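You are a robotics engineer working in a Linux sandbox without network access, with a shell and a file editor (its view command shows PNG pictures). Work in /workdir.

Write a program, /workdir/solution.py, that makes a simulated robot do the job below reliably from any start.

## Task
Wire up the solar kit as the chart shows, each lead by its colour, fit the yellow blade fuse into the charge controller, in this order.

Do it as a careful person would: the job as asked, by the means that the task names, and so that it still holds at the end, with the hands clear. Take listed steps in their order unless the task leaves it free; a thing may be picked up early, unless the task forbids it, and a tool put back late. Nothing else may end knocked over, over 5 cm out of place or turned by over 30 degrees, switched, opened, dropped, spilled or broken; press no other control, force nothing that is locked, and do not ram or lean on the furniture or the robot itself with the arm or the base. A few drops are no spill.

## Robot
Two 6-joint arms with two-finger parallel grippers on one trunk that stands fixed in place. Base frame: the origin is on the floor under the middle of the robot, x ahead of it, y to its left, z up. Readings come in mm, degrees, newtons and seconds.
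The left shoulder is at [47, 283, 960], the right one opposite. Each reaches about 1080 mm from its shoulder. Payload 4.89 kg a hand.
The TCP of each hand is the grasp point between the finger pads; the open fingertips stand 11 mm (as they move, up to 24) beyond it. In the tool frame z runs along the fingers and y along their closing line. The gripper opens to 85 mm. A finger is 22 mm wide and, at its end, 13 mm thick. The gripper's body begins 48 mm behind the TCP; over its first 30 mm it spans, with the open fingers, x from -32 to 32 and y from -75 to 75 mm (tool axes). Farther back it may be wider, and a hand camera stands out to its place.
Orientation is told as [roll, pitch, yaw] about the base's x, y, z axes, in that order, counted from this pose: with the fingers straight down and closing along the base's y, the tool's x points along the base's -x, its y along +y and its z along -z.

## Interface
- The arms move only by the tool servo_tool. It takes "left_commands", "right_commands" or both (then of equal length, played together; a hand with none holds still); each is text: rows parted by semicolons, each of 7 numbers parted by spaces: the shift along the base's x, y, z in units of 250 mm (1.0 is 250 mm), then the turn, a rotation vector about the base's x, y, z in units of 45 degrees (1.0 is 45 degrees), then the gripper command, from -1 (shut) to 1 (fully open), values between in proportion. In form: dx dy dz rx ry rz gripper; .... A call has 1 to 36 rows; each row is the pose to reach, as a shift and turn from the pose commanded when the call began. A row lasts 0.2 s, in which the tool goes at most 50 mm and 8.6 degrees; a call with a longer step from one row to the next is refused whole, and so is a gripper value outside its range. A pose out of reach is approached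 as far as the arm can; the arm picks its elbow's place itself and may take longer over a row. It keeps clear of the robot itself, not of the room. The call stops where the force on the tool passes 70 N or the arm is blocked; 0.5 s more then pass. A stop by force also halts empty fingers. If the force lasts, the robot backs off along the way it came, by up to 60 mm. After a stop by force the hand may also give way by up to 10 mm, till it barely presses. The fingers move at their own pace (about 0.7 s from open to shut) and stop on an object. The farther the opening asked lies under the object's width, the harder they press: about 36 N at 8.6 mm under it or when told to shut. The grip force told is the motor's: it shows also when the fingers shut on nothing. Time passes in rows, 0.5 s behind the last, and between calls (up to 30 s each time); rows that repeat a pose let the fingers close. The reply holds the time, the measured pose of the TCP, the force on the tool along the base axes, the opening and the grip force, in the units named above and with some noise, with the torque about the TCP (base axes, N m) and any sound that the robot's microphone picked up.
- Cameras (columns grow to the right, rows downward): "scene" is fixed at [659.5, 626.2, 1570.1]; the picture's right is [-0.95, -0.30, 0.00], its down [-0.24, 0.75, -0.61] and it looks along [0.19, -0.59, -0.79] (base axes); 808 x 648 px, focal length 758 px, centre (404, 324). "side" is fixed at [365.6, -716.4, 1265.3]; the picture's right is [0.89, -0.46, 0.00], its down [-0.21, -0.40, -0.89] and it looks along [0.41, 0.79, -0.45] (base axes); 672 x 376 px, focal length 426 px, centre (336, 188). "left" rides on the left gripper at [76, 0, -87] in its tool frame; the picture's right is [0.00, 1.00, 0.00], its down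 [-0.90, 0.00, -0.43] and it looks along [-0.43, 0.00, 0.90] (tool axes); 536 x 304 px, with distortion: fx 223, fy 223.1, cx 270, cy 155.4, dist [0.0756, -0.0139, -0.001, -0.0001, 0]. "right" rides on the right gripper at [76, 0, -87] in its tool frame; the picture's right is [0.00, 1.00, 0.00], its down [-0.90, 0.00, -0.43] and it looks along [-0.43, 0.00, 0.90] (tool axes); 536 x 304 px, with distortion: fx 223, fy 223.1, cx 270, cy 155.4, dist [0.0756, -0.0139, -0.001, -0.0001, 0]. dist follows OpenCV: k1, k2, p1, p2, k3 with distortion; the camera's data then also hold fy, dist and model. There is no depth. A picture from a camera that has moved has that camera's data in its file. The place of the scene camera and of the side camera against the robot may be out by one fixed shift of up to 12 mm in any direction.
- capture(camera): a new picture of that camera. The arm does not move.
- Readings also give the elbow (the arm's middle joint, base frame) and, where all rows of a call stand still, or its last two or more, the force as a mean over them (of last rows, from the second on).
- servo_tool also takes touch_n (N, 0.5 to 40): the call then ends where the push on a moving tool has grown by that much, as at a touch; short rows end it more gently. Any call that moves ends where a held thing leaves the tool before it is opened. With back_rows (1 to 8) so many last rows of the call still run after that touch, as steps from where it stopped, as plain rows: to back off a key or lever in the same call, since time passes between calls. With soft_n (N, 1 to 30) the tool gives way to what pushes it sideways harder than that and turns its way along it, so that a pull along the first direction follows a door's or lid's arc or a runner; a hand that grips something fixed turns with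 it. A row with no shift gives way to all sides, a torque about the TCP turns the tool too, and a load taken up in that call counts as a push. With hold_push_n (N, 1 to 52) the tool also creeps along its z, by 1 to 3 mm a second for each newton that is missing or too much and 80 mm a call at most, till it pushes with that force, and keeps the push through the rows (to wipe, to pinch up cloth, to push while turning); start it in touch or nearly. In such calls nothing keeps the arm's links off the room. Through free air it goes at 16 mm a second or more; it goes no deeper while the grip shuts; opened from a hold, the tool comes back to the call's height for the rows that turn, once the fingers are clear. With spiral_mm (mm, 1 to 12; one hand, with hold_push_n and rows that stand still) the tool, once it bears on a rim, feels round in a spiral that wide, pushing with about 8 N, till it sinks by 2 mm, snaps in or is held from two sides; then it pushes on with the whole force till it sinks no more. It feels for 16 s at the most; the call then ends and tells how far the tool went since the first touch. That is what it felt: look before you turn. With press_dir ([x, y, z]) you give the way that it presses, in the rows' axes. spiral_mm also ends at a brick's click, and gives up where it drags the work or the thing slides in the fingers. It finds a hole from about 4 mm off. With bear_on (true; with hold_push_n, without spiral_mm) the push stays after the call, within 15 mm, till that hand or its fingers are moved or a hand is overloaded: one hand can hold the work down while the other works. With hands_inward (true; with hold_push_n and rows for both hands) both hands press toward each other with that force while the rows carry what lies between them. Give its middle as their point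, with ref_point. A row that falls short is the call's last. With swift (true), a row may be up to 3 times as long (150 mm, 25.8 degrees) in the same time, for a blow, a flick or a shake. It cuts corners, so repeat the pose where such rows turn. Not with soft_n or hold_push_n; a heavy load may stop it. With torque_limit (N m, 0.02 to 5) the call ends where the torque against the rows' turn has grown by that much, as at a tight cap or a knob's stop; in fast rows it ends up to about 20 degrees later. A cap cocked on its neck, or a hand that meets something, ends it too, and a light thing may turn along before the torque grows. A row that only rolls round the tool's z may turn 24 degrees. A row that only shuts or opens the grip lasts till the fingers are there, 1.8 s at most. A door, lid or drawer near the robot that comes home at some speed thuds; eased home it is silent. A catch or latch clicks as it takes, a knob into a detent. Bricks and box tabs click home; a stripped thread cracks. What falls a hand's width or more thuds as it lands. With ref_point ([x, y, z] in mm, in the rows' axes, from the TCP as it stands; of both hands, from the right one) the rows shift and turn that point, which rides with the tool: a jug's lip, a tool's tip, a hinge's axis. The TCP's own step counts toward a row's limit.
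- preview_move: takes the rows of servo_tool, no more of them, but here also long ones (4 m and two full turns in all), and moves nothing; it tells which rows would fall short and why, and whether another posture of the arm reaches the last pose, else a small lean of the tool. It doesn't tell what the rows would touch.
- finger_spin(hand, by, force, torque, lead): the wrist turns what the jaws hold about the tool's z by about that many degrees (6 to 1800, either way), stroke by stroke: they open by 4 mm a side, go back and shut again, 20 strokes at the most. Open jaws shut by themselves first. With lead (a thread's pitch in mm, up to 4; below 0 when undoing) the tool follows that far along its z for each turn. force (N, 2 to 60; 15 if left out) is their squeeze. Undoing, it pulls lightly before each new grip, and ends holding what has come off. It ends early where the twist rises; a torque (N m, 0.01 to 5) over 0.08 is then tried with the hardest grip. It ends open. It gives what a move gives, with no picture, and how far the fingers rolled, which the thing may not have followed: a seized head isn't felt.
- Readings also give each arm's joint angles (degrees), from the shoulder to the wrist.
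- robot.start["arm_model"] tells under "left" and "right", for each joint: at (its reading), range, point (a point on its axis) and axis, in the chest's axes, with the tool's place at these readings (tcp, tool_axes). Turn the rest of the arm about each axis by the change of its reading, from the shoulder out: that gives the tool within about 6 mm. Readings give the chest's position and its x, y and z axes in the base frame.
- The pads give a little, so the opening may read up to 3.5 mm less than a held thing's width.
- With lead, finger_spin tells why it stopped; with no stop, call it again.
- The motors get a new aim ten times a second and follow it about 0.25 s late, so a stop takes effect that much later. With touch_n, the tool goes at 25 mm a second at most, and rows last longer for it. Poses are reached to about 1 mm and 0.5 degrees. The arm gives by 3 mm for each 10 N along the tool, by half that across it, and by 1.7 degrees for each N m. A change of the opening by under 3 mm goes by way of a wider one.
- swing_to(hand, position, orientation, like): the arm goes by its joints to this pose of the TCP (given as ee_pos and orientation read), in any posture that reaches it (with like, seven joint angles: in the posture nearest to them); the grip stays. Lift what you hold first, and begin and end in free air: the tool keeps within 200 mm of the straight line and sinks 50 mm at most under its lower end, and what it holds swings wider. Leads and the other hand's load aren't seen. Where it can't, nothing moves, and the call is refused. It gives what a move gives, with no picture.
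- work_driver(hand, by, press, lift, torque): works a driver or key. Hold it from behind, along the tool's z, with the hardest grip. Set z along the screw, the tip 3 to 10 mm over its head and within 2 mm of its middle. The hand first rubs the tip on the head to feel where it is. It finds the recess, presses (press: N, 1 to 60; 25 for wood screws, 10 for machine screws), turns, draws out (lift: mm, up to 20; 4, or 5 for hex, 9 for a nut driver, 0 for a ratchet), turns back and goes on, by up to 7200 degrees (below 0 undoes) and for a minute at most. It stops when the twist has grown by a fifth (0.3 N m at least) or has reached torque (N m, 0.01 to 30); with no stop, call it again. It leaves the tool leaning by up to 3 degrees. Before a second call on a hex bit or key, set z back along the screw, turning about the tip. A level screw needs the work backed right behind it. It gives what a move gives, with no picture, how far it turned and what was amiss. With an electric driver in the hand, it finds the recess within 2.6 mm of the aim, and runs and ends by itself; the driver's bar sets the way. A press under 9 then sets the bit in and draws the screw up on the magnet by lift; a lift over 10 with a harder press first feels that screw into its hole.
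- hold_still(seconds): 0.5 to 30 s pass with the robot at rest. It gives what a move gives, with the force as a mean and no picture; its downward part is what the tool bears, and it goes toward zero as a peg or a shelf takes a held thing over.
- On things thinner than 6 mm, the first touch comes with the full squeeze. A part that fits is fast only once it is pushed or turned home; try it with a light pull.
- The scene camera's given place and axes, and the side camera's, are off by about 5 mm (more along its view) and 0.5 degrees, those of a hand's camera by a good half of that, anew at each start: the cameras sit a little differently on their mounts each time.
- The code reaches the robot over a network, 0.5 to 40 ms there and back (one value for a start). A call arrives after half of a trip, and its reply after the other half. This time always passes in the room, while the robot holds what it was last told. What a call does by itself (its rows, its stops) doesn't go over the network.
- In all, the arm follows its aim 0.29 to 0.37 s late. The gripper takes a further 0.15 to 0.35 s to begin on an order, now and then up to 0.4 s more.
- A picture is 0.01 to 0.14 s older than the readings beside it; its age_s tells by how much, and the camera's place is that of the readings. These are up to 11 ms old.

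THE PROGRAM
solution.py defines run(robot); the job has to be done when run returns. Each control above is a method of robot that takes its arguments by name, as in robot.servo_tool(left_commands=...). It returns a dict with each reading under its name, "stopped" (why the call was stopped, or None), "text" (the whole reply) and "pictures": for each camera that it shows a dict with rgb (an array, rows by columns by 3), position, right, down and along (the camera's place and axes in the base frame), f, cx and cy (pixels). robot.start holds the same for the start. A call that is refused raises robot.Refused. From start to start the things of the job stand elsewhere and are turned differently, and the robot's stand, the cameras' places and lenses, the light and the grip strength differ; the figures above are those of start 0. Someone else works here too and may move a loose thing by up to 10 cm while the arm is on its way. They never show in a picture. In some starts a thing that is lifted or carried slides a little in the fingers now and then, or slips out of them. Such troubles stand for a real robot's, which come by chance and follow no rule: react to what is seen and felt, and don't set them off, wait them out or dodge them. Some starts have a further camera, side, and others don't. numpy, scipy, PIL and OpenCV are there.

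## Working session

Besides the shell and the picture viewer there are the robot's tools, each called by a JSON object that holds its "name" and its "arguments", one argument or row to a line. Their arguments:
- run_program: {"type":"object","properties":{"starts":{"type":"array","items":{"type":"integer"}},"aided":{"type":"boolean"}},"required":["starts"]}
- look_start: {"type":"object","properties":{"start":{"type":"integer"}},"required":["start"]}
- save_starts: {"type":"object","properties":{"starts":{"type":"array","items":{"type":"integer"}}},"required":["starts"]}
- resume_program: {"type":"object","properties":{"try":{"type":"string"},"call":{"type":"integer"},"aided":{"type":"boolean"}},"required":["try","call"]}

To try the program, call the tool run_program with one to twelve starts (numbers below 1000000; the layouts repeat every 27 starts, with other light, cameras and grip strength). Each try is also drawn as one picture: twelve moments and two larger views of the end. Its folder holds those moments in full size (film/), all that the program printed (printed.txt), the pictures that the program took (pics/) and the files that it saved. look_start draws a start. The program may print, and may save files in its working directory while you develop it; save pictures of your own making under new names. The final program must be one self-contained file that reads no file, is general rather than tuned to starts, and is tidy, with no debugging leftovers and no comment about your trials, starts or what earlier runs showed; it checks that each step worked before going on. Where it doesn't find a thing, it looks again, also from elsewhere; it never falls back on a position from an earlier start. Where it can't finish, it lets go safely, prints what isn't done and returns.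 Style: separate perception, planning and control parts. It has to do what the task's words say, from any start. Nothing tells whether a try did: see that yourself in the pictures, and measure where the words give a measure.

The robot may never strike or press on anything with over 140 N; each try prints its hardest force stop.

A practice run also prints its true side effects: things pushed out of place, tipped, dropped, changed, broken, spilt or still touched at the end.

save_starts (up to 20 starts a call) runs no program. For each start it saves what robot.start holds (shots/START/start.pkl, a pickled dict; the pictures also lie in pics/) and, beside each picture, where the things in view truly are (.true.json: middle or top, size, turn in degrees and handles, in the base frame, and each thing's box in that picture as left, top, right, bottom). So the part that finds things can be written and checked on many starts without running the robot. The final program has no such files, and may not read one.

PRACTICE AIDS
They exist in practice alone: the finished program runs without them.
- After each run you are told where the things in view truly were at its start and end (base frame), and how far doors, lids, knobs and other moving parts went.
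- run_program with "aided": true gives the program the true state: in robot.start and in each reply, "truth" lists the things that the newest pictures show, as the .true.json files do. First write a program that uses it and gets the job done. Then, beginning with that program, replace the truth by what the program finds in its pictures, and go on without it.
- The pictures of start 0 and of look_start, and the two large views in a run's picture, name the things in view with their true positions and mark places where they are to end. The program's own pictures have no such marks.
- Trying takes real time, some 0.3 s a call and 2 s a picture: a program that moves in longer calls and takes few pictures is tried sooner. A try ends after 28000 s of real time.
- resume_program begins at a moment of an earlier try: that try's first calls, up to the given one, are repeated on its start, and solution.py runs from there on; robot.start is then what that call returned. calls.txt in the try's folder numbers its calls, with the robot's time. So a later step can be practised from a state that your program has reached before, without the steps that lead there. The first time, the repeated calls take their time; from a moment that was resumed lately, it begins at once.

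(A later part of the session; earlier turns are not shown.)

View /workdir/tmp/a.png

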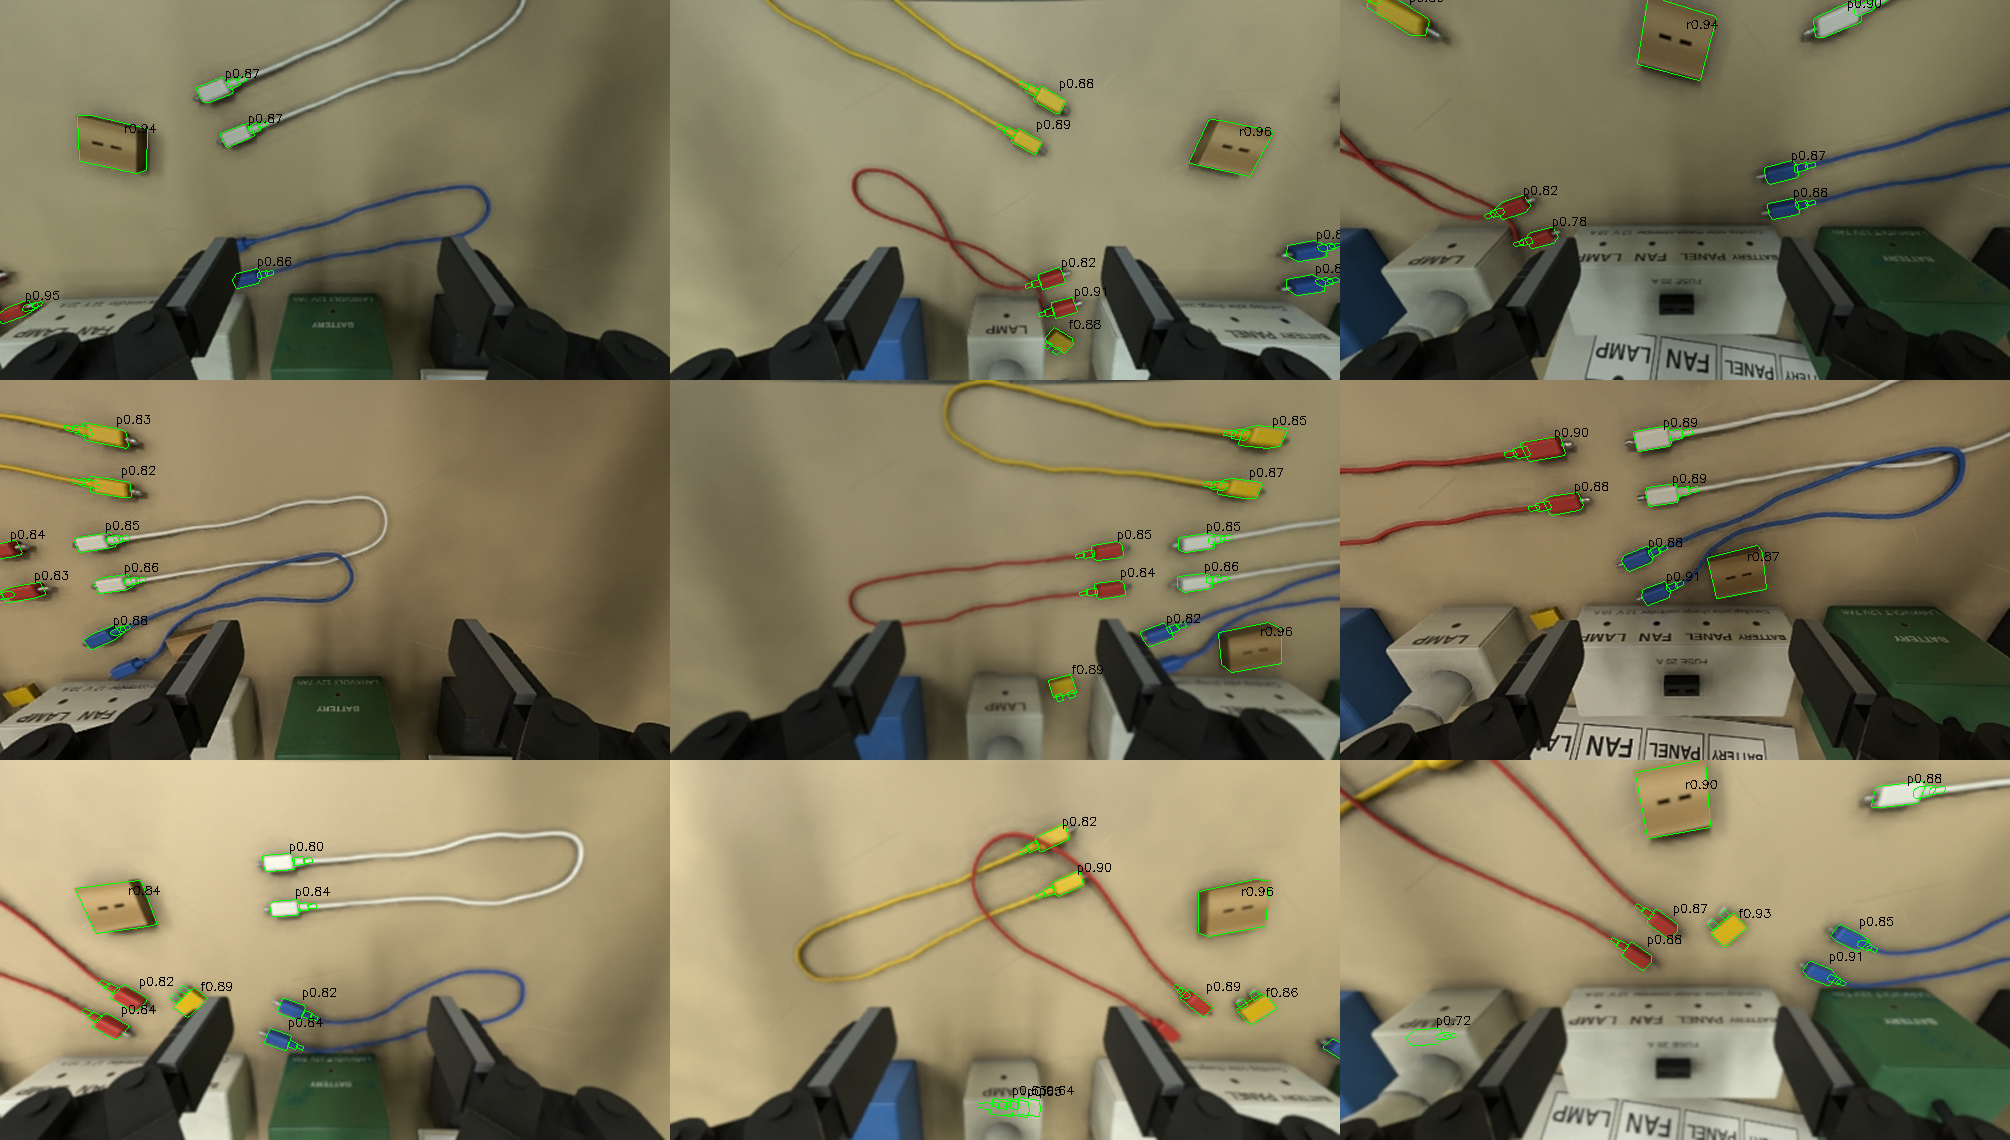

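```bash
cd /workdir; ls; wc -l src/*.py tools/*.py exp/*.py tmp/*.py
```

```text
exp
pics
runs
shots
solution.py
src
start0
tmp
tools
   15 src/00_head.py
   89 src/10_geometry.py
  105 src/20_kit.py
  165 src/30_view.py
  201 src/32_find_kit.py
  144 src/34_find_things.py
   26 tools/geo.py
   11 tools/mont.py
   19 tools/off.py
   48 exp/base.py
   19 exp/e1.py
   34 exp/e2.py
   55 exp/motion.py
   34 tmp/ba.py
   29 tmp/col.py
   23 tmp/m.py
   32 tmp/t1.py
 1049 total
```

```bash
cd /workdir; cat src/00_head.py src/10_geometry.py src/20_kit.py src/30_view.py
```

```text
"""Wire the solar kit as its chart shows, then fit the blade fuse.

Units are mm, degrees, newtons and seconds. Positions are in the robot's base frame.
The file has five parts: geometry, perception, planning, control and the job itself.
"""
import itertools
import math
from dataclasses import dataclass, field

import cv2
import numpy as np
from scipy import ndimage
from scipy.optimize import least_squares, minimize
from scipy.spatial.transform import Rotation


# ======================================================================================
# Geometry
# ======================================================================================

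HANDS = ("left", "right")
UP = np.array([0.0, 0.0, 1.0])
FINGERS_DOWN = np.diag([-1.0, 1.0, -1.0])


class Setback(Exception):
    """A step did not work out; the caller may look again and retry."""


def vec(*values):
    return np.array(values, float)


def unit(v):
    return v / np.maximum(np.linalg.norm(v, axis=-1, keepdims=True), 1e-9)


def wrap(angle):
    return (angle + 180.0) % 360.0 - 180.0


def heading_vector(heading):
    return vec(math.cos(math.radians(heading)), math.sin(math.radians(heading)), 0.0)


def heading_of(v):
    return math.degrees(math.atan2(v[1], v[0]))


def turn(axis, angle):
    return Rotation.from_euler(axis, angle, degrees=True).as_matrix()


def from_rotvec(rotvec):
    return Rotation.from_rotvec(rotvec, degrees=True).as_matrix()


def to_rotvec(matrix):
    return Rotation.from_matrix(matrix).as_rotvec(degrees=True)


def tool_axes(heading, tilt=0.0, roll=0.0):
    """Fingers lean toward the heading by tilt and to its left by roll; the camera rides behind."""
    return turn("z", heading) @ turn("x", roll) @ turn("y", -tilt) @ FINGERS_DOWN


@dataclass
class Pose:
    """A frame: its origin, and its axes as the columns of a matrix."""
    p: np.ndarray
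    R: np.ndarray

    def __matmul__(self, other):
        return Pose(self.p + self.R @ other.p, self.R @ other.R)

    def inverse(self):
        return Pose(-self.R.T @ self.p, self.R.T)

    def to_world(self, points):
        return np.asarray(points, float) @ self.R.T + self.p

    def to_local(self, points):
        return (np.asarray(points, float) - self.p) @ self.R

    def shifted(self, offset):
        return Pose(self.p + offset, self.R)

    @property
    def heading(self):
        return heading_of(self.R[:, 0])


def level_pose(point, heading):
    return Pose(np.asarray(point, float), turn("z", heading))


def box_corners(low, high):
    return np.array(list(itertools.product(*zip(low, high))), float)


def fingertip_reach(opening):
    """How far the fingertips stand beyond the TCP; the four-bar fingers advance as they shut."""
    return math.sqrt(57.5 ** 2 - (opening / 2 - 5.7) ** 2) - 33.2


# --- What is known of the kit and of the hands: sizes, never places -------------------

PORTS = ("battery", "panel", "fan", "lamp")      # as labelled on chart and controller, left to right
PORT_OFFSETS = (75.0, 25.0, -25.0, -75.0)        # of the controller's sockets, from its middle
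COLOURS = ("red", "yellow", "blue", "white")
BENCH_HEIGHT = 740.0                             # only aims the first looks; it is then measured
SOCKET_HEIGHT = 36.0
CASE_HEIGHT = 62.0
LEAD_LENGTH = 540.0

# Boxes (low corner, high corner). The origin is on the table under the middle of the device's
# front; x runs into the device. The first box of each is its case.
DEVICE_BOXES = {
    "controller": [((0, -110, 0), (122, 110, CASE_HEIGHT)), ((42, -17, 0), (58, 17, 78))],
    "battery": [((0, -55, 0), (162, 55, 128)), ((25, -8, 0), (135, 8, 162))],
    "panel": [((0, -45, 0), (100, 45, CASE_HEIGHT)), ((18, -82, 62), (70, 82, 135)),
              ((60, -82, 100), (130, 82, 195)), ((120, -82, 160), (205, 82, 265))],
    "fan": [((0, -50, 0), (135, 50, CASE_HEIGHT)), ((42, -88, 70), (130, 88, 250))],
    "lamp": [((0, -40, 0), (80, 40, CASE_HEIGHT)), ((20, -20, 0), (60, 20, 115)),
             ((8, -32, 110), (72, 32, 188))],
}
BACKDROP_BOX = ((165, -700, 0), (450, 700, 280))  # the chart stands somewhere in here
HOLDER_TOP = vec(50.0, 0.0, 78.0)

PLUG_WIDTH = 14.0       # a plug's origin is the middle of its body; x points to its tip
PLUG_NOSE = 14.5
PLUG_TIP = 24.0
FUSE_WIDTH = 29.0       # the fuse's origin is the middle of its body; x points along its blades
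FUSE_LENGTH = 19.0
FUSE_THICKNESS = 9.0
BLADE_LENGTH = 11.0
REST_SIZE = (44.0, 52.0, 16.0)

CAMERA_IN_TOOL = vec(76.0, 0.0, -87.0)
CLEAR_SIGHT = unit(vec(-0.28, 0.0, 0.96))        # tool axes: from the camera past the fingertips


def rounded_box(size, radius):
    """Points whose hull is a box with chamfered edges."""
    half = np.array(size) / 2
    return np.vstack([box_corners(-(half - inset), half - inset) for inset in radius * (1 - np.eye(3))])


def rod(start, end, radius):
    """Points whose hull is a round rod along x."""
    angles = np.radians(np.arange(0, 360, 45))
    return np.array([(x, radius * math.cos(a), radius * math.sin(a)) for x in (start, end) for a in angles])


SHAPES = {
    "plug": [rounded_box((28.0, PLUG_WIDTH, PLUG_WIDTH), 1.3), rod(-24.0, -14.0, 3.7), rod(-32.0, -24.0, 2.2)],
    "fuse": [rounded_box((FUSE_LENGTH, FUSE_WIDTH, FUSE_THICKNESS), 0.2)],
    "rest": [rounded_box(REST_SIZE, 1.0)],
}
HALF_HEIGHT = {"plug": PLUG_WIDTH / 2, "fuse": FUSE_THICKNESS / 2, "rest": REST_SIZE[2] / 2}
BARREL = rod(14.0, PLUG_TIP, 3.0)
BLADES = [box_corners((FUSE_LENGTH / 2 + 1, y - 3.5, -0.4), (FUSE_LENGTH / 2 + BLADE_LENGTH - 1, y + 3.5, 0.4))
          for y in (-7.7, 7.7)]


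def finger_boxes(opening):
    """Boxes in the tool frame that hold the fingers and their links."""
    inner, tip = opening / 2, fingertip_reach(opening)
    one_side = [((-11, inner, tip - 40), (11, inner + 13, tip)),
                ((-20, inner - 1, tip - 75), (20, inner + 22, tip - 36)),
                ((-14, inner + 15, tip - 80), (14, inner + 42, tip - 38)),
                ((-14, 30, -95), (14, 70, tip - 62))]
    mirrored = [((lo[0], -hi[1], lo[2]), (hi[0], -lo[1], hi[2])) for lo, hi in one_side]
    return np.array(one_side + mirrored, float)


@dataclass
class Kit:
    """Where the fixed parts stand. frame is the controller's; the devices stand in line with it."""
    frame: Pose
    sockets: dict = field(default_factory=dict)   # (device, port) -> middle of the socket's mouth
    seated: dict = field(default_factory=dict)    # (device, port) -> colour of the plug in it
    table_front: float = -300.0                   # x of the table's near edge in frame

    @property
    def table(self):
        return self.frame.p[2]

    def device_boxes(self):
        """The devices' boxes in frame."""
        boxes = list(DEVICE_BOXES["controller"]) + [BACKDROP_BOX]
        for (device, _), mouth in self.sockets.items():
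            if device != "controller":
                foot = self.frame.to_local(mouth) * vec(1, 1, 0)
                boxes += [np.add(box, foot) for box in DEVICE_BOXES[device]]
        return np.array(boxes, float)

    def plug_boxes(self):
        """The seated plugs' boxes in frame, each with the stiff first stretch of its lead."""
        boxes = []
        for socket in self.seated:
            mouth = self.frame.to_local(self.sockets[socket])
            boxes += [(mouth + (-30, -8, -8), mouth + (0, 8, 8)), (mouth + (-48, -4, -5), mouth + (0, 4, 4))]
        return np.array(boxes, float).reshape(-1, 2, 3)

    def seat(self, socket):
        """The pose of a plug that is home in the socket."""
        return Pose(self.sockets[socket] - PLUG_NOSE * self.frame.R[:, 0], self.frame.R)


# ======================================================================================
# Perception
# ======================================================================================

def ramp(x, low, high):
    return np.clip((x - low) / (high - low), 0.0, 1.0)


def disc(diameter):
    return cv2.getStructuringElement(cv2.MORPH_ELLIPSE, (int(diameter) | 1,) * 2)


def first_hit(origin, rays, boxes):
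    """Distance along each ray to the nearest of the boxes; infinite where it misses them all."""
    inverse = (1.0 / np.where(np.abs(rays) < 1e-6, 1e-6, rays)).astype(np.float32)
    nearest = np.full(rays.shape[:-1], np.inf, np.float32)
    for low, high in (boxes - origin).astype(np.float32):
        a, b = low * inverse, high * inverse
        near, far = np.minimum(a, b), np.maximum(a, b)
        enter = np.maximum(np.maximum(near[..., 0], near[..., 1]), near[..., 2])
        leave = np.minimum(np.minimum(far[..., 0], far[..., 1]), far[..., 2])
        nearest = np.where((enter <= leave) & (leave > 0), np.minimum(nearest, enter), nearest)
    return nearest


def grown(boxes, margin):
    return boxes + np.array([[-margin], [margin]])


class Camera:
    """A hand camera: its lens, how it really sits on its mount, and how the table looks to it."""

    def __init__(self, picture):
        self.focal = vec(picture["f"], picture.get("fy", picture["f"]))
        self.centre = vec(picture["cx"], picture["cy"])
        self.dist = np.array(picture.get("dist", np.zeros(5)), float)
        self.mount = Pose(np.zeros(3), np.eye(3))
        self.table_tint = None
        height, width = picture["rgb"].shape[:2]
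        pixels = np.dstack(np.meshgrid(np.arange(width), np.arange(height))).reshape(-1, 1, 2)
        flat = cv2.undistortPoints((pixels - self.centre) / self.focal, np.eye(3), self.dist)
        self.rays = unit(np.dstack([flat.reshape(height, width, 2), np.ones((height, width))]))

    def project(self, points):
        """Pixels of points given in the camera's frame; far outside the picture if out of sight."""
        depth = np.maximum(points[..., 2], 1e-3)
        x, y = points[..., 0] / depth, points[..., 1] / depth
        r2 = x * x + y * y
        k1, k2, p1, p2, k3 = self.dist
        gain = 1 + r2 * (k1 + r2 * (k2 + r2 * k3))
        bent = np.stack([x * gain + 2 * p1 * x * y + p2 * (r2 + 2 * x * x),
                         y * gain + p1 * (r2 + 2 * y * y) + 2 * p2 * x * y], -1)
        return np.where(r2[..., None] < 2.5, bent * self.focal + self.centre, -1e4)


class View:
    """One picture with its colour layers. Tints are log colour ratios, less those of the table."""

    def __init__(self, camera, picture, tool, opening):
        self.camera, self.tool = camera, tool
        axes = np.column_stack([picture["right"], picture["down"], picture["along"]])
        self.told = Pose(np.array(picture["position"], float), Rotation.from_matrix(axes).as_matrix())
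        self.rays = camera.rays @ self.pose.R.T
        self.fingers = np.isfinite(first_hit(tool.to_local(self.pose.p), self.rays @ tool.R,
                                             grown(finger_boxes(opening), 1.0)))
        logs = np.log(picture["rgb"].astype(np.float32) + 6.0)
        self.bright = logs[..., 1]
        tint = cv2.GaussianBlur(np.dstack([logs[..., 0] - self.bright, logs[..., 2] - self.bright]), (0, 0), 0.7)
        if camera.table_tint is None:
            camera.table_tint = self._commonest_warm_tint(tint)
        tint -= camera.table_tint
        self.warm, self.cool = tint[..., 0], tint[..., 1]
        self.bare = (np.abs(self.warm) < 0.04) & (np.abs(self.cool) < 0.08) & ~self.fingers & (self.bright > 3.9)
        self.light = self.bright - self._table_brightness()
        self.layers = self._colour_layers()
        self._depths = {}

    @property
    def pose(self):
        return self.told @ self.camera.mount

    def _commonest_warm_tint(self, tint):
        """The table is the largest bright, warm-coloured surface in sight."""
        values = tint[~self.fingers & (self.bright > 4.2) & (tint[..., 0] - tint[..., 1] > 0.25)]
        middle = np.median(values, axis=0)
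        for radius in (0.15, 0.08, 0.05):
            middle = np.median(values[np.linalg.norm(values - middle, axis=1) < radius], axis=0)
        return middle

    def _table_brightness(self):
        """How bright the bare table is around each pixel, shadows included."""
        weight = self.bare.astype(np.float32)
        overall = float(np.median(self.bright[self.bare])) if self.bare.any() else 4.9
        total = cv2.blur(self.bright * weight, (41, 41)) + 0.01 * overall
        return total / (cv2.blur(weight, (41, 41)) + 0.01)

    def _colour_layers(self):
        """For each colour, how far each pixel belongs to it (0 to 1)."""
        warm, cool, light = self.warm, self.cool, self.light
        red = ramp(warm + 0.5 * np.minimum(cool, 0), 0.22, 0.5)
        blue = ramp(np.minimum(cool, 0.6 * cool - 0.7 * warm), 0.27, 0.47)
        yellow = ramp(-cool + 0.4 * np.minimum(light, 0), 0.25, 0.5) * ramp(warm, -0.25, -0.12) * (1 - red)
        vivid = cv2.dilate(np.maximum(red, blue), disc(5))
        grey = ramp(0.9 * cool - 0.45 * warm, 0.06, 0.15) * (1 - vivid)
        wood = ramp(0.55 * warm - 0.85 * cool, 0.05, 0.11) * ramp(warm, 0.02, 0.05)
        wood *= 1 - cv2.dilate(np.maximum(red, yellow), disc(5))
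        return {"red": red, "blue": blue, "yellow": yellow, "grey": grey, "wood": wood,
                "white": grey * ramp(light, -0.45, -0.15),
                "green": ramp(-warm - np.maximum(cool, 0), 0.15, 0.35),
                "black": ramp(-light, 0.55, 0.85) * (np.abs(warm) < 0.25)}

    def project(self, points):
        return self.camera.project(self.pose.to_local(points))

    def sample(self, image, points, outside=0.0):
        pixels = self.project(points).astype(np.float32)
        return cv2.remap(np.asarray(image, np.float32), pixels[..., 0], pixels[..., 1], cv2.INTER_LINEAR,
                         borderMode=cv2.BORDER_CONSTANT, borderValue=outside)

    def ray(self, pixel):
        return self.rays[int(round(pixel[1])), int(round(pixel[0]))]

    def depth_to(self, frame, boxes):
        """For each pixel, the distance to the nearest of the boxes, which are given in frame."""
        key = (frame.p.tobytes(), boxes.tobytes())
        if key not in self._depths:
            self._depths[key] = first_hit(frame.to_local(self.pose.p), self.rays @ frame.R, boxes)
        return self._depths[key]


class Sheet:
    """A rectangular grid of points on a plane, onto which a view can be laid."""

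    def __init__(self, centre, across, down, size, pitch):
        self.centre, self.across, self.down, self.pitch = np.asarray(centre, float), across, down, pitch
        self.shape = (int(size[1] / pitch) | 1, int(size[0] / pitch) | 1)
        self.middle = (vec(*self.shape[::-1]) - 1) / 2
        self.points = self.at(np.dstack(np.meshgrid(np.arange(self.shape[1]), np.arange(self.shape[0]))))

    @classmethod
    def facing(cls, eye, centre, size, pitch):
        along = unit(centre - eye)
        across = unit(np.cross(along, vec(0.31, 0.95, 0.05) if abs(along[2]) > 0.6 else UP))
        return cls(centre, across, np.cross(along, across), (size, size), pitch)

    def at(self, cells):
        offsets = (np.asarray(cells, float) - self.middle) * self.pitch
        return self.centre + offsets[..., :1] * self.across + offsets[..., 1:] * self.down

    def cells(self, points):
        offsets = points - self.centre
        return np.stack([offsets @ self.across, offsets @ self.down], -1) / self.pitch + self.middle

    def outline(self, eye, hulls, fine=3):
        """The share of each cell that convex bodies cover, as seen from the eye."""
        normal = np.cross(self.across, self.down)
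        canvas = np.zeros((self.shape[0] * fine, self.shape[1] * fine), np.uint8)
        for hull in hulls:
            rays = hull - eye
            cells = self.cells(eye + rays * ((self.centre - eye) @ normal / (rays @ normal))[:, None])
            corners = np.round(((cells + 0.5) * fine - 0.5) * 16).astype(np.int32)
            cv2.fillConvexPoly(canvas, cv2.convexHull(corners), 255, cv2.LINE_8, 4)
        return cv2.resize(canvas, self.shape[::-1], interpolation=cv2.INTER_AREA).astype(np.float32) / 255
```

```bash
cd /workdir; cat src/32_find_kit.py src/34_find_things.py
```

```text
# --- The fixed parts ------------------------------------------------------------------

def find_holder(view):
    """Rough place of the fuse holder, the one solid black block on a white top; None if unseen."""
    around = cv2.dilate(view.bright, disc(31))
    dark = cv2.morphologyEx((view.bright < around - 1.0).astype(np.uint8), cv2.MORPH_OPEN, disc(5))
    pale = (view.layers["grey"] > 0.3) & (view.bright > around - 0.6)
    count, labels, stats, middles = cv2.connectedComponentsWithStats(dark)
    best, best_share = None, 0.75
    for label in range(1, count):
        ray = view.ray(middles[label])
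        if ray[2] > -0.2:
            continue
        reach = (BENCH_HEIGHT + HOLDER_TOP[2] - 8 - view.pose.p[2]) / ray[2]
        area = stats[label, cv2.CC_STAT_AREA] * (reach / view.camera.focal[0]) ** 2
        blob = (labels == label).astype(np.uint8)
        ring = cv2.dilate(blob, disc(13)) > cv2.dilate(blob, disc(7))
        if 350 < area < 2200 and pale[ring].mean() > best_share:
            best, best_share = view.pose.p + reach * ray, pale[ring].mean()
    return best


def face_sheet(frame, centre, size, pitch):
    return Sheet(centre, frame.R[:, 1], UP, size, pitch)


def hole_contrast(view, sheet):
    """At each cell, how much darker a socket-sized disc is than the dimmest part of its rim."""
    image = view.sample(np.where(view.fingers, np.nan, view.bright), sheet.points, np.nan)
    blind = cv2.dilate(np.isnan(image).astype(np.uint8), disc(11 / sheet.pitch)) > 0
    image = np.nan_to_num(image)
    reach = int(5.0 / sheet.pitch)
    x, y = np.meshgrid(*[np.arange(-reach, reach + 1) * sheet.pitch] * 2)
    radius, angle = np.hypot(x, y), np.arctan2(y, x)

    def mean_over(weights):
        return cv2.filter2D(image, -1, (weights / weights.sum()).astype(np.float32))

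    core = mean_over(ramp(radius, 3.2, 2.2))
    rim = np.exp(-((radius - 4.0) / 0.6) ** 2)
    dimmest = np.min([mean_over(rim * np.maximum(np.cos(angle - a), 0) ** 2)
                      for a in np.radians(np.arange(0, 360, 45))], axis=0)
    return np.where(blind, 0, mean_over(rim) - core), np.where(blind, 0, dimmest - core)


def find_hole(view, frame, guess, slack):
    """The pixel of the socket within slack (sideways, up) of the guess; None if there is none."""
    sheet = face_sheet(frame, guess, (2 * slack[0] + 12, 2 * slack[1] + 12), 0.25)
    contrast, roundness = hole_contrast(view, sheet)
    inner = (slice(24, -24), slice(24, -24))
    row, column = np.add(np.unravel_index(np.argmax(roundness[inner]), roundness[inner].shape), 24)
    if roundness[row, column] < 0.07:
        return None
    window = contrast[row - 8:row + 9, column - 8:column + 9]
    weight = np.maximum(window - 0.7 * window.max(), 0)
    offset = np.array(ndimage.center_of_mass(weight))[::-1] - 8
    return view.project(sheet.at(vec(column, row) + offset))


def port_mouths(frame):
    return frame.to_world([(0.0, offset, SOCKET_HEIGHT) for offset in PORT_OFFSETS])


def find_controller(view, guess):
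    """The controller's frame from its row of four evenly spaced sockets; None if they are unseen."""
    sheet = face_sheet(guess, guess.to_world((0, 0, SOCKET_HEIGHT)), (300, 130), 0.5)
    roundness = hole_contrast(view, sheet)[1]
    peaks = np.argwhere((roundness == cv2.dilate(roundness, disc(15))) & (roundness > 0.12))
    strength = roundness[tuple(peaks.T)]
    cells = peaks[:, ::-1].astype(float)
    best, best_strength = None, 0.0
    for left, right in itertools.permutations(cells, 2):
        span = (left - right) * sheet.pitch
        if 115 < span[0] < 195 and abs(span[1]) < 25:
            gaps = np.linalg.norm(np.linspace(left, right, 4)[:, None] - cells, axis=2) * sheet.pitch
            members = gaps.argmin(axis=1)
            if gaps.min(axis=1).max() < 3.0 and strength[members].min() > best_strength:
                best, best_strength = cells[members], strength[members].min()
    if best is None:
        return None
    pixels = view.project(sheet.at(best))
    fit = least_squares(lambda v: (view.project(port_mouths(level_pose(v[:3], v[3]))) - pixels).ravel(),
                        np.r_[guess.p, guess.heading])
    return level_pose(fit.x[:3], fit.x[3])


def calibrate(views, frame):
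    """Fit the controller's frame and the cameras' mounts to the sockets as seen from many sides."""
    cameras = list({id(view.camera): view.camera for view in views}.values())
    sightings = []
    for view in views:
        for index, mouth in enumerate(port_mouths(frame)):
            pixel = find_hole(view, frame, mouth, (12, 9))
            if pixel is not None:
                sightings.append((view, index, pixel))

    def apply(values):
        for camera, error in zip(cameras, values[4:].reshape(-1, 6)):
            camera.mount = Pose(error[:3], from_rotvec(error[3:]))
        return level_pose(values[:3], values[3])

    def misses(values):
        mouths = port_mouths(apply(values))
        return np.array([view.project(mouths[index]) - pixel for view, index, pixel in sightings])

    def residuals(values):
        return np.r_[misses(values).ravel() / 0.2, (values[4:].reshape(-1, 6) / (3, 3, 3, 0.3, 0.3, 0.3)).ravel()]

    if len(sightings) < 2 * len(views):
        raise Setback("too few of the controller's sockets are in sight")
    start = np.r_[frame.p, frame.heading, np.zeros(6 * len(cameras))]
    rough = least_squares(residuals, start, loss="soft_l1", f_scale=2.0)
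    fit = least_squares(residuals, rough.x, loss="cauchy", f_scale=3.0)
    if np.median(np.linalg.norm(misses(fit.x), axis=1)) > 0.8:
        raise Setback("the views of the controller disagree")
    return apply(fit.x)


def find_device(views, frame, device):
    """Rough place of a device's socket, from the colour of its foot in the row; None if unseen."""
    layer = {"battery": "green", "panel": "black", "fan": "blue", "lamp": "grey"}[device]
    sheet = face_sheet(frame, frame.to_world((0, 0, 9)), (1400, 10), 2.0)
    total = weight = 0.0
    for view in views:
        slant = unit(sheet.points - view.pose.p) @ frame.R[:, 0]
        seen = view.sample(~view.fingers, sheet.points) * np.maximum(slant, 0) ** 4
        total = total + (view.sample(view.layers[layer], sheet.points) * seen).mean(axis=0)
        weight = weight + seen.mean(axis=0)
    share = total / np.maximum(weight, 1e-3)
    offsets = (np.arange(len(share)) - sheet.middle[0]) * sheet.pitch
    half = DEVICE_BOXES[device][0][1][1]
    cells = int(half / sheet.pitch)
    window = np.r_[np.full(8, -0.5 / 16), np.full(2 * cells + 1, 1 / (2 * cells + 1)), np.full(8, -0.5 / 16)]
    score = np.convolve(share, window, "same")
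    score[np.abs(offsets) < DEVICE_BOXES["controller"][0][1][1] + half] = 0
    if score.max() < 0.2:
        return None
    return frame.to_world((0, offsets[score.argmax()], SOCKET_HEIGHT))


def locate_socket(views, frame, guess):
    """The socket's mouth from views of it; None unless two of them agree."""
    found = [(view, find_hole(view, frame, guess, (22, 5))) for view in views]
    found = [(view, pixel) for view, pixel in found if pixel is not None]
    for size in range(len(found), 1, -1):
        for group in itertools.combinations(found, size):
            fit = least_squares(
                lambda p, group=group: np.r_[np.ravel([view.project(p) - pixel for view, pixel in group]) / 0.4,
                                             frame.to_local(p)[0] / 1.5], guess)
            if np.abs(fit.fun).max() < 3.0:
                return fit.x
    return None


def find_table_front(views, frame):
    """x of the table's near edge in frame: where the bare table ends, or else where sight of it does."""
    sheet = Sheet(frame.to_world((-300, 0, 0)), frame.R[:, 0], frame.R[:, 1], (400, 900), 2.0)
    bare = sum(view.sample(view.bare, sheet.points).sum(axis=0) for view in views)
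    seen = sum(view.sample(~view.fingers, sheet.points).sum(axis=0) for view in views)
    columns = np.flatnonzero((seen > 30) & (bare > 0.5 * seen))
    return frame.to_local(sheet.points[0, columns[0]])[0] if len(columns) else None


def read_chart(view, frame):
    """The lead colour that the chart gives each port; None if its four bars are not all in sight."""
    lean = unit(frame.R[:, 0] * 0.55 + UP * 0.83)
    sheet = Sheet(frame.to_world((260, 0, 110)), -frame.R[:, 1], lean, (700, 260), 1.5)
    paper = view.sample(view.layers["grey"] * (view.light > -0.5), sheet.points) > 0.4
    bars = {}
    for colour in ("red", "yellow", "blue"):
        mask = (view.sample(view.layers[colour], sheet.points) > 0.3).astype(np.uint8)
        count, labels = cv2.connectedComponents(mask)
        for label in range(1, count):
            blob = (labels == label).astype(np.uint8)
            cells = np.argwhere(blob)[:, ::-1]
            ring = cv2.dilate(blob, disc(15)) > cv2.dilate(blob, disc(9))
            length = np.ptp(cells[:, 1])
            if length * sheet.pitch > 35 and len(cells) < 14 * length and paper[ring].mean() > 0.55:
                if length > bars.get(colour, (0,))[0]:
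                    ends = [cells[np.abs(cells[:, 1] - row) <= 2].mean(axis=0)
                            for row in (cells[:, 1].min(), cells[:, 1].max())]
                    bars[colour] = (length, np.array(ends))
    if len(bars) < 3:
        return None
    order = sorted(bars, key=lambda colour: bars[colour][1][:, 0].mean())
    ends = np.array([bars[colour][1] for colour in order])
    gaps = np.diff(ends[:, :, 0].mean(axis=1))
    if gaps.max() > 1.55 * gaps.min():
        order.insert(1 + int(gaps.argmax()), "white")
        return dict(zip(PORTS, order))
    # The white bar hardly shows on the paper, so look for the black dots at its ends.
    bright = view.sample(view.bright, sheet.points)
    dots = cv2.morphologyEx(bright, cv2.MORPH_BLACKHAT, disc(17))
    dots = cv2.dilate(cv2.erode(dots, disc(5)) * (view.sample(view.fingers, sheet.points, 1.0) < 0.1), disc(17))
    marks = [ndimage.map_coordinates(dots, (2 * ends[outer] - ends[1]).T[::-1], order=1).min() for outer in (0, 2)]
    if max(marks) < 0.3 or max(marks) < 2 * min(marks):
        return None
    order.insert(3 * int(np.argmax(marks)), "white")
    return dict(zip(PORTS, order))


# --- The loose things -----------------------------------------------------------------

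@dataclass
class Thing:
    """A loose thing as seen. match is the overlap of its modelled outline with its colour (0 to 1)."""
    kind: str
    colour: str
    pose: Pose
    match: float
    trust: float = 1.0


def hidden_pixels(view, kit, colour, distance):
    """Pixels that tell nothing of a thing of this colour that lies at this distance."""
    hidden = view.fingers | (view.depth_to(kit.frame, grown(kit.plug_boxes(), 2.0)) < distance)
    devices = view.depth_to(kit.frame, grown(kit.device_boxes(), 2.0))
    if colour in ("red", "yellow"):
        return hidden | (devices < distance - 12)
    return hidden | np.isfinite(devices)


class Patch:
    """The surroundings of one thing in one view, to which the thing's outline is fitted."""

    def __init__(self, view, kit, kind, colour, centre):
        self.view, self.kind, self.eye = view, kind, view.pose.p
        distance = float(np.linalg.norm(centre - self.eye))
        self.sheet = Sheet.facing(self.eye, centre, 110 if kind == "rest" else 90, max(0.7, distance / 260))
        points = self.sheet.points
        self.colour = view.sample(view.layers[colour], points)
        others = np.max([view.layers[other] for other in COLOURS if other != colour], axis=0)
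        self.known = 1 - view.sample(hidden_pixels(view, kit, colour, distance), points, 1.0)
        self.weight = self.known * (1 - 0.9 * view.sample(others, points))

    def outline(self, pose, hulls=None):
        return self.sheet.outline(self.eye, [pose.to_world(hull) for hull in hulls or SHAPES[self.kind]])

    def misfit(self, pose):
        """Falls as the outline covers more of the colour and less of anything else; in mm squared."""
        return float((self.weight * self.outline(pose) * (1 - 2 * self.colour)).sum()) * self.sheet.pitch ** 2

    def match(self, pose):
        """(overlap of outline and colour near the thing, share of the outline that is in sight)"""
        outline = self.outline(pose)
        near = cv2.dilate(outline, disc(9 / self.sheet.pitch)) * self.weight
        union = (near * np.maximum(outline, self.colour)).sum()
        overlap = (near * np.minimum(outline, self.colour)).sum() / max(union, 1e-6)
        return float(overlap), float((outline * self.weight).sum() / max(outline.sum(), 1e-6))

    def share(self, image, pose, hulls):
        """Mean of a layer of the view over the visible outline of the hulls."""
        outline = self.outline(pose, hulls) * self.known * (1 - self.colour)
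        return float((outline * self.view.sample(image, self.sheet.points)).sum() / (outline.sum() + 5.0))


def descend(cost, start, steps):
    """A local minimum of cost near start; steps are the sizes of the first moves."""
    simplex = np.vstack([start, start + np.diag(steps)])
    result = minimize(cost, start, method="Nelder-Mead",
                      options={"initial_simplex": simplex, "xatol": 0.15, "fatol": 0.5, "maxfev": 50 * len(start)})
    return result.x, result.fun


def fit_lying(view, kit, kind, colour, point):
    """The thing of this kind that best explains the colour around a point on a level surface."""
    patch = Patch(view, kit, kind, colour, point)

    def cost(values):
        return patch.misfit(level_pose((values[0], values[1], point[2]), values[2]))

    headings = sorted(range(0, 180, 15), key=lambda h: min(cost((*point[:2], h)), cost((*point[:2], h + 180))))
    starts = [headings[0], next(h for h in headings if 40 < abs(h - headings[0]) < 140)]
    if kind == "plug":
        starts += [h + 180 for h in starts]
    values, _ = min((descend(cost, vec(*point[:2], h), vec(3, 3, 10)) for h in starts), key=lambda fit: fit[1])
    pose = level_pose((values[0], values[1], point[2]), values[2])
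    if kind == "fuse":
        pose = max((pose, level_pose(pose.p, pose.heading + 180)), key=lambda p: blade_evidence(patch, p))
    match, in_sight = patch.match(pose)
    sight = pose.p - view.pose.p
    return Thing(kind, colour, pose, match, in_sight ** 2 * -unit(sight)[2] * 300 / np.linalg.norm(sight))


def blade_evidence(patch, pose):
    """How much the places of the fuse's blades look like bare metal rather than like their surroundings."""
    view = patch.view
    aside = [blade + vec(0, 15.0 * np.sign(blade[0, 1]), 0) for blade in BLADES]
    layers = ((view.layers["grey"], 1.0), (view.bright, -0.5))
    return sum(gain * (patch.share(image - image.mean(), pose, BLADES) - patch.share(image - image.mean(), pose, aside))
               for image, gain in layers)


def identify(view, kit, colour, point):
    """The thing of this colour at a point of a level surface; yellow may be a plug or the fuse."""
    kinds = {"wood": ("rest",), "yellow": ("plug", "fuse")}.get(colour, ("plug",))
    fits = []
    for kind in kinds:
        sight = point + 7.0 * UP - view.pose.p
        centre = view.pose.p + sight * (1 + (HALF_HEIGHT[kind] - 7.0) / sight[2])
        fits.append(fit_lying(view, kit, kind, colour, centre))
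    return max(fits, key=lambda thing: thing.match)


def find_things(view, kit, colours, centre, size):
    """The things of these colours that lie in a level rectangle (along and across the kit's x)."""
    sheet = Sheet(centre + 7.0 * UP, kit.frame.R[:, 0], kit.frame.R[:, 1], size, 1.25)
    sight = sheet.points - view.pose.p
    distance = np.linalg.norm(sight, axis=2)
    searched = (distance < 560) & (-sight[..., 2] > 0.42 * distance)
    searched &= kit.frame.to_local(sheet.points)[..., 0] > kit.table_front - 4
    things = []
    for colour in colours:
        devices = view.depth_to(kit.frame, grown(kit.device_boxes(), 2.0))
        in_sight = view.sample(np.minimum(devices, 1e4), sheet.points) > distance - 12
        known = ~hidden_pixels(view, kit, colour, 0.0) & np.isinf(view.depth_to(kit.frame, grown(kit.plug_boxes(), 3.0)))
        mask = (view.sample(view.layers[colour] * known, sheet.points) > 0.5) & searched & in_sight
        if colour == "wood":
            mask = cv2.morphologyEx(mask.astype(np.uint8), cv2.MORPH_CLOSE, disc(9))
        thickness = cv2.distanceTransform(mask.astype(np.uint8), cv2.DIST_L2, 5) * sheet.pitch
        bulk = cv2.GaussianBlur(thickness, (0, 0), 3.0)
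        for _ in range(6):
            row, column = np.unravel_index(bulk.argmax(), bulk.shape)
            if bulk[row, column] < (9.0 if colour == "wood" else 2.7):
                break
            thing = identify(view, kit, colour, sheet.points[row, column] - 7.0 * UP)
            if thing.match > 0.62:
                things.append(thing)
            cv2.circle(bulk, (int(column), int(row)), 45 if colour == "wood" else 13, 0, -1)
    return distinct(things, 10.0)


def merit(thing):
    return (thing.match - 0.6) * min(thing.trust, 1.0)


def distinct(things, spacing):
    """Of things of one colour that lie closer together than spacing, keep the best seen."""
    kept = []
    for thing in sorted(things, key=merit, reverse=True):
        if all(other.colour != thing.colour or np.linalg.norm(other.pose.p - thing.pose.p) > spacing for other in kept):
            kept.append(thing)
    return kept
```

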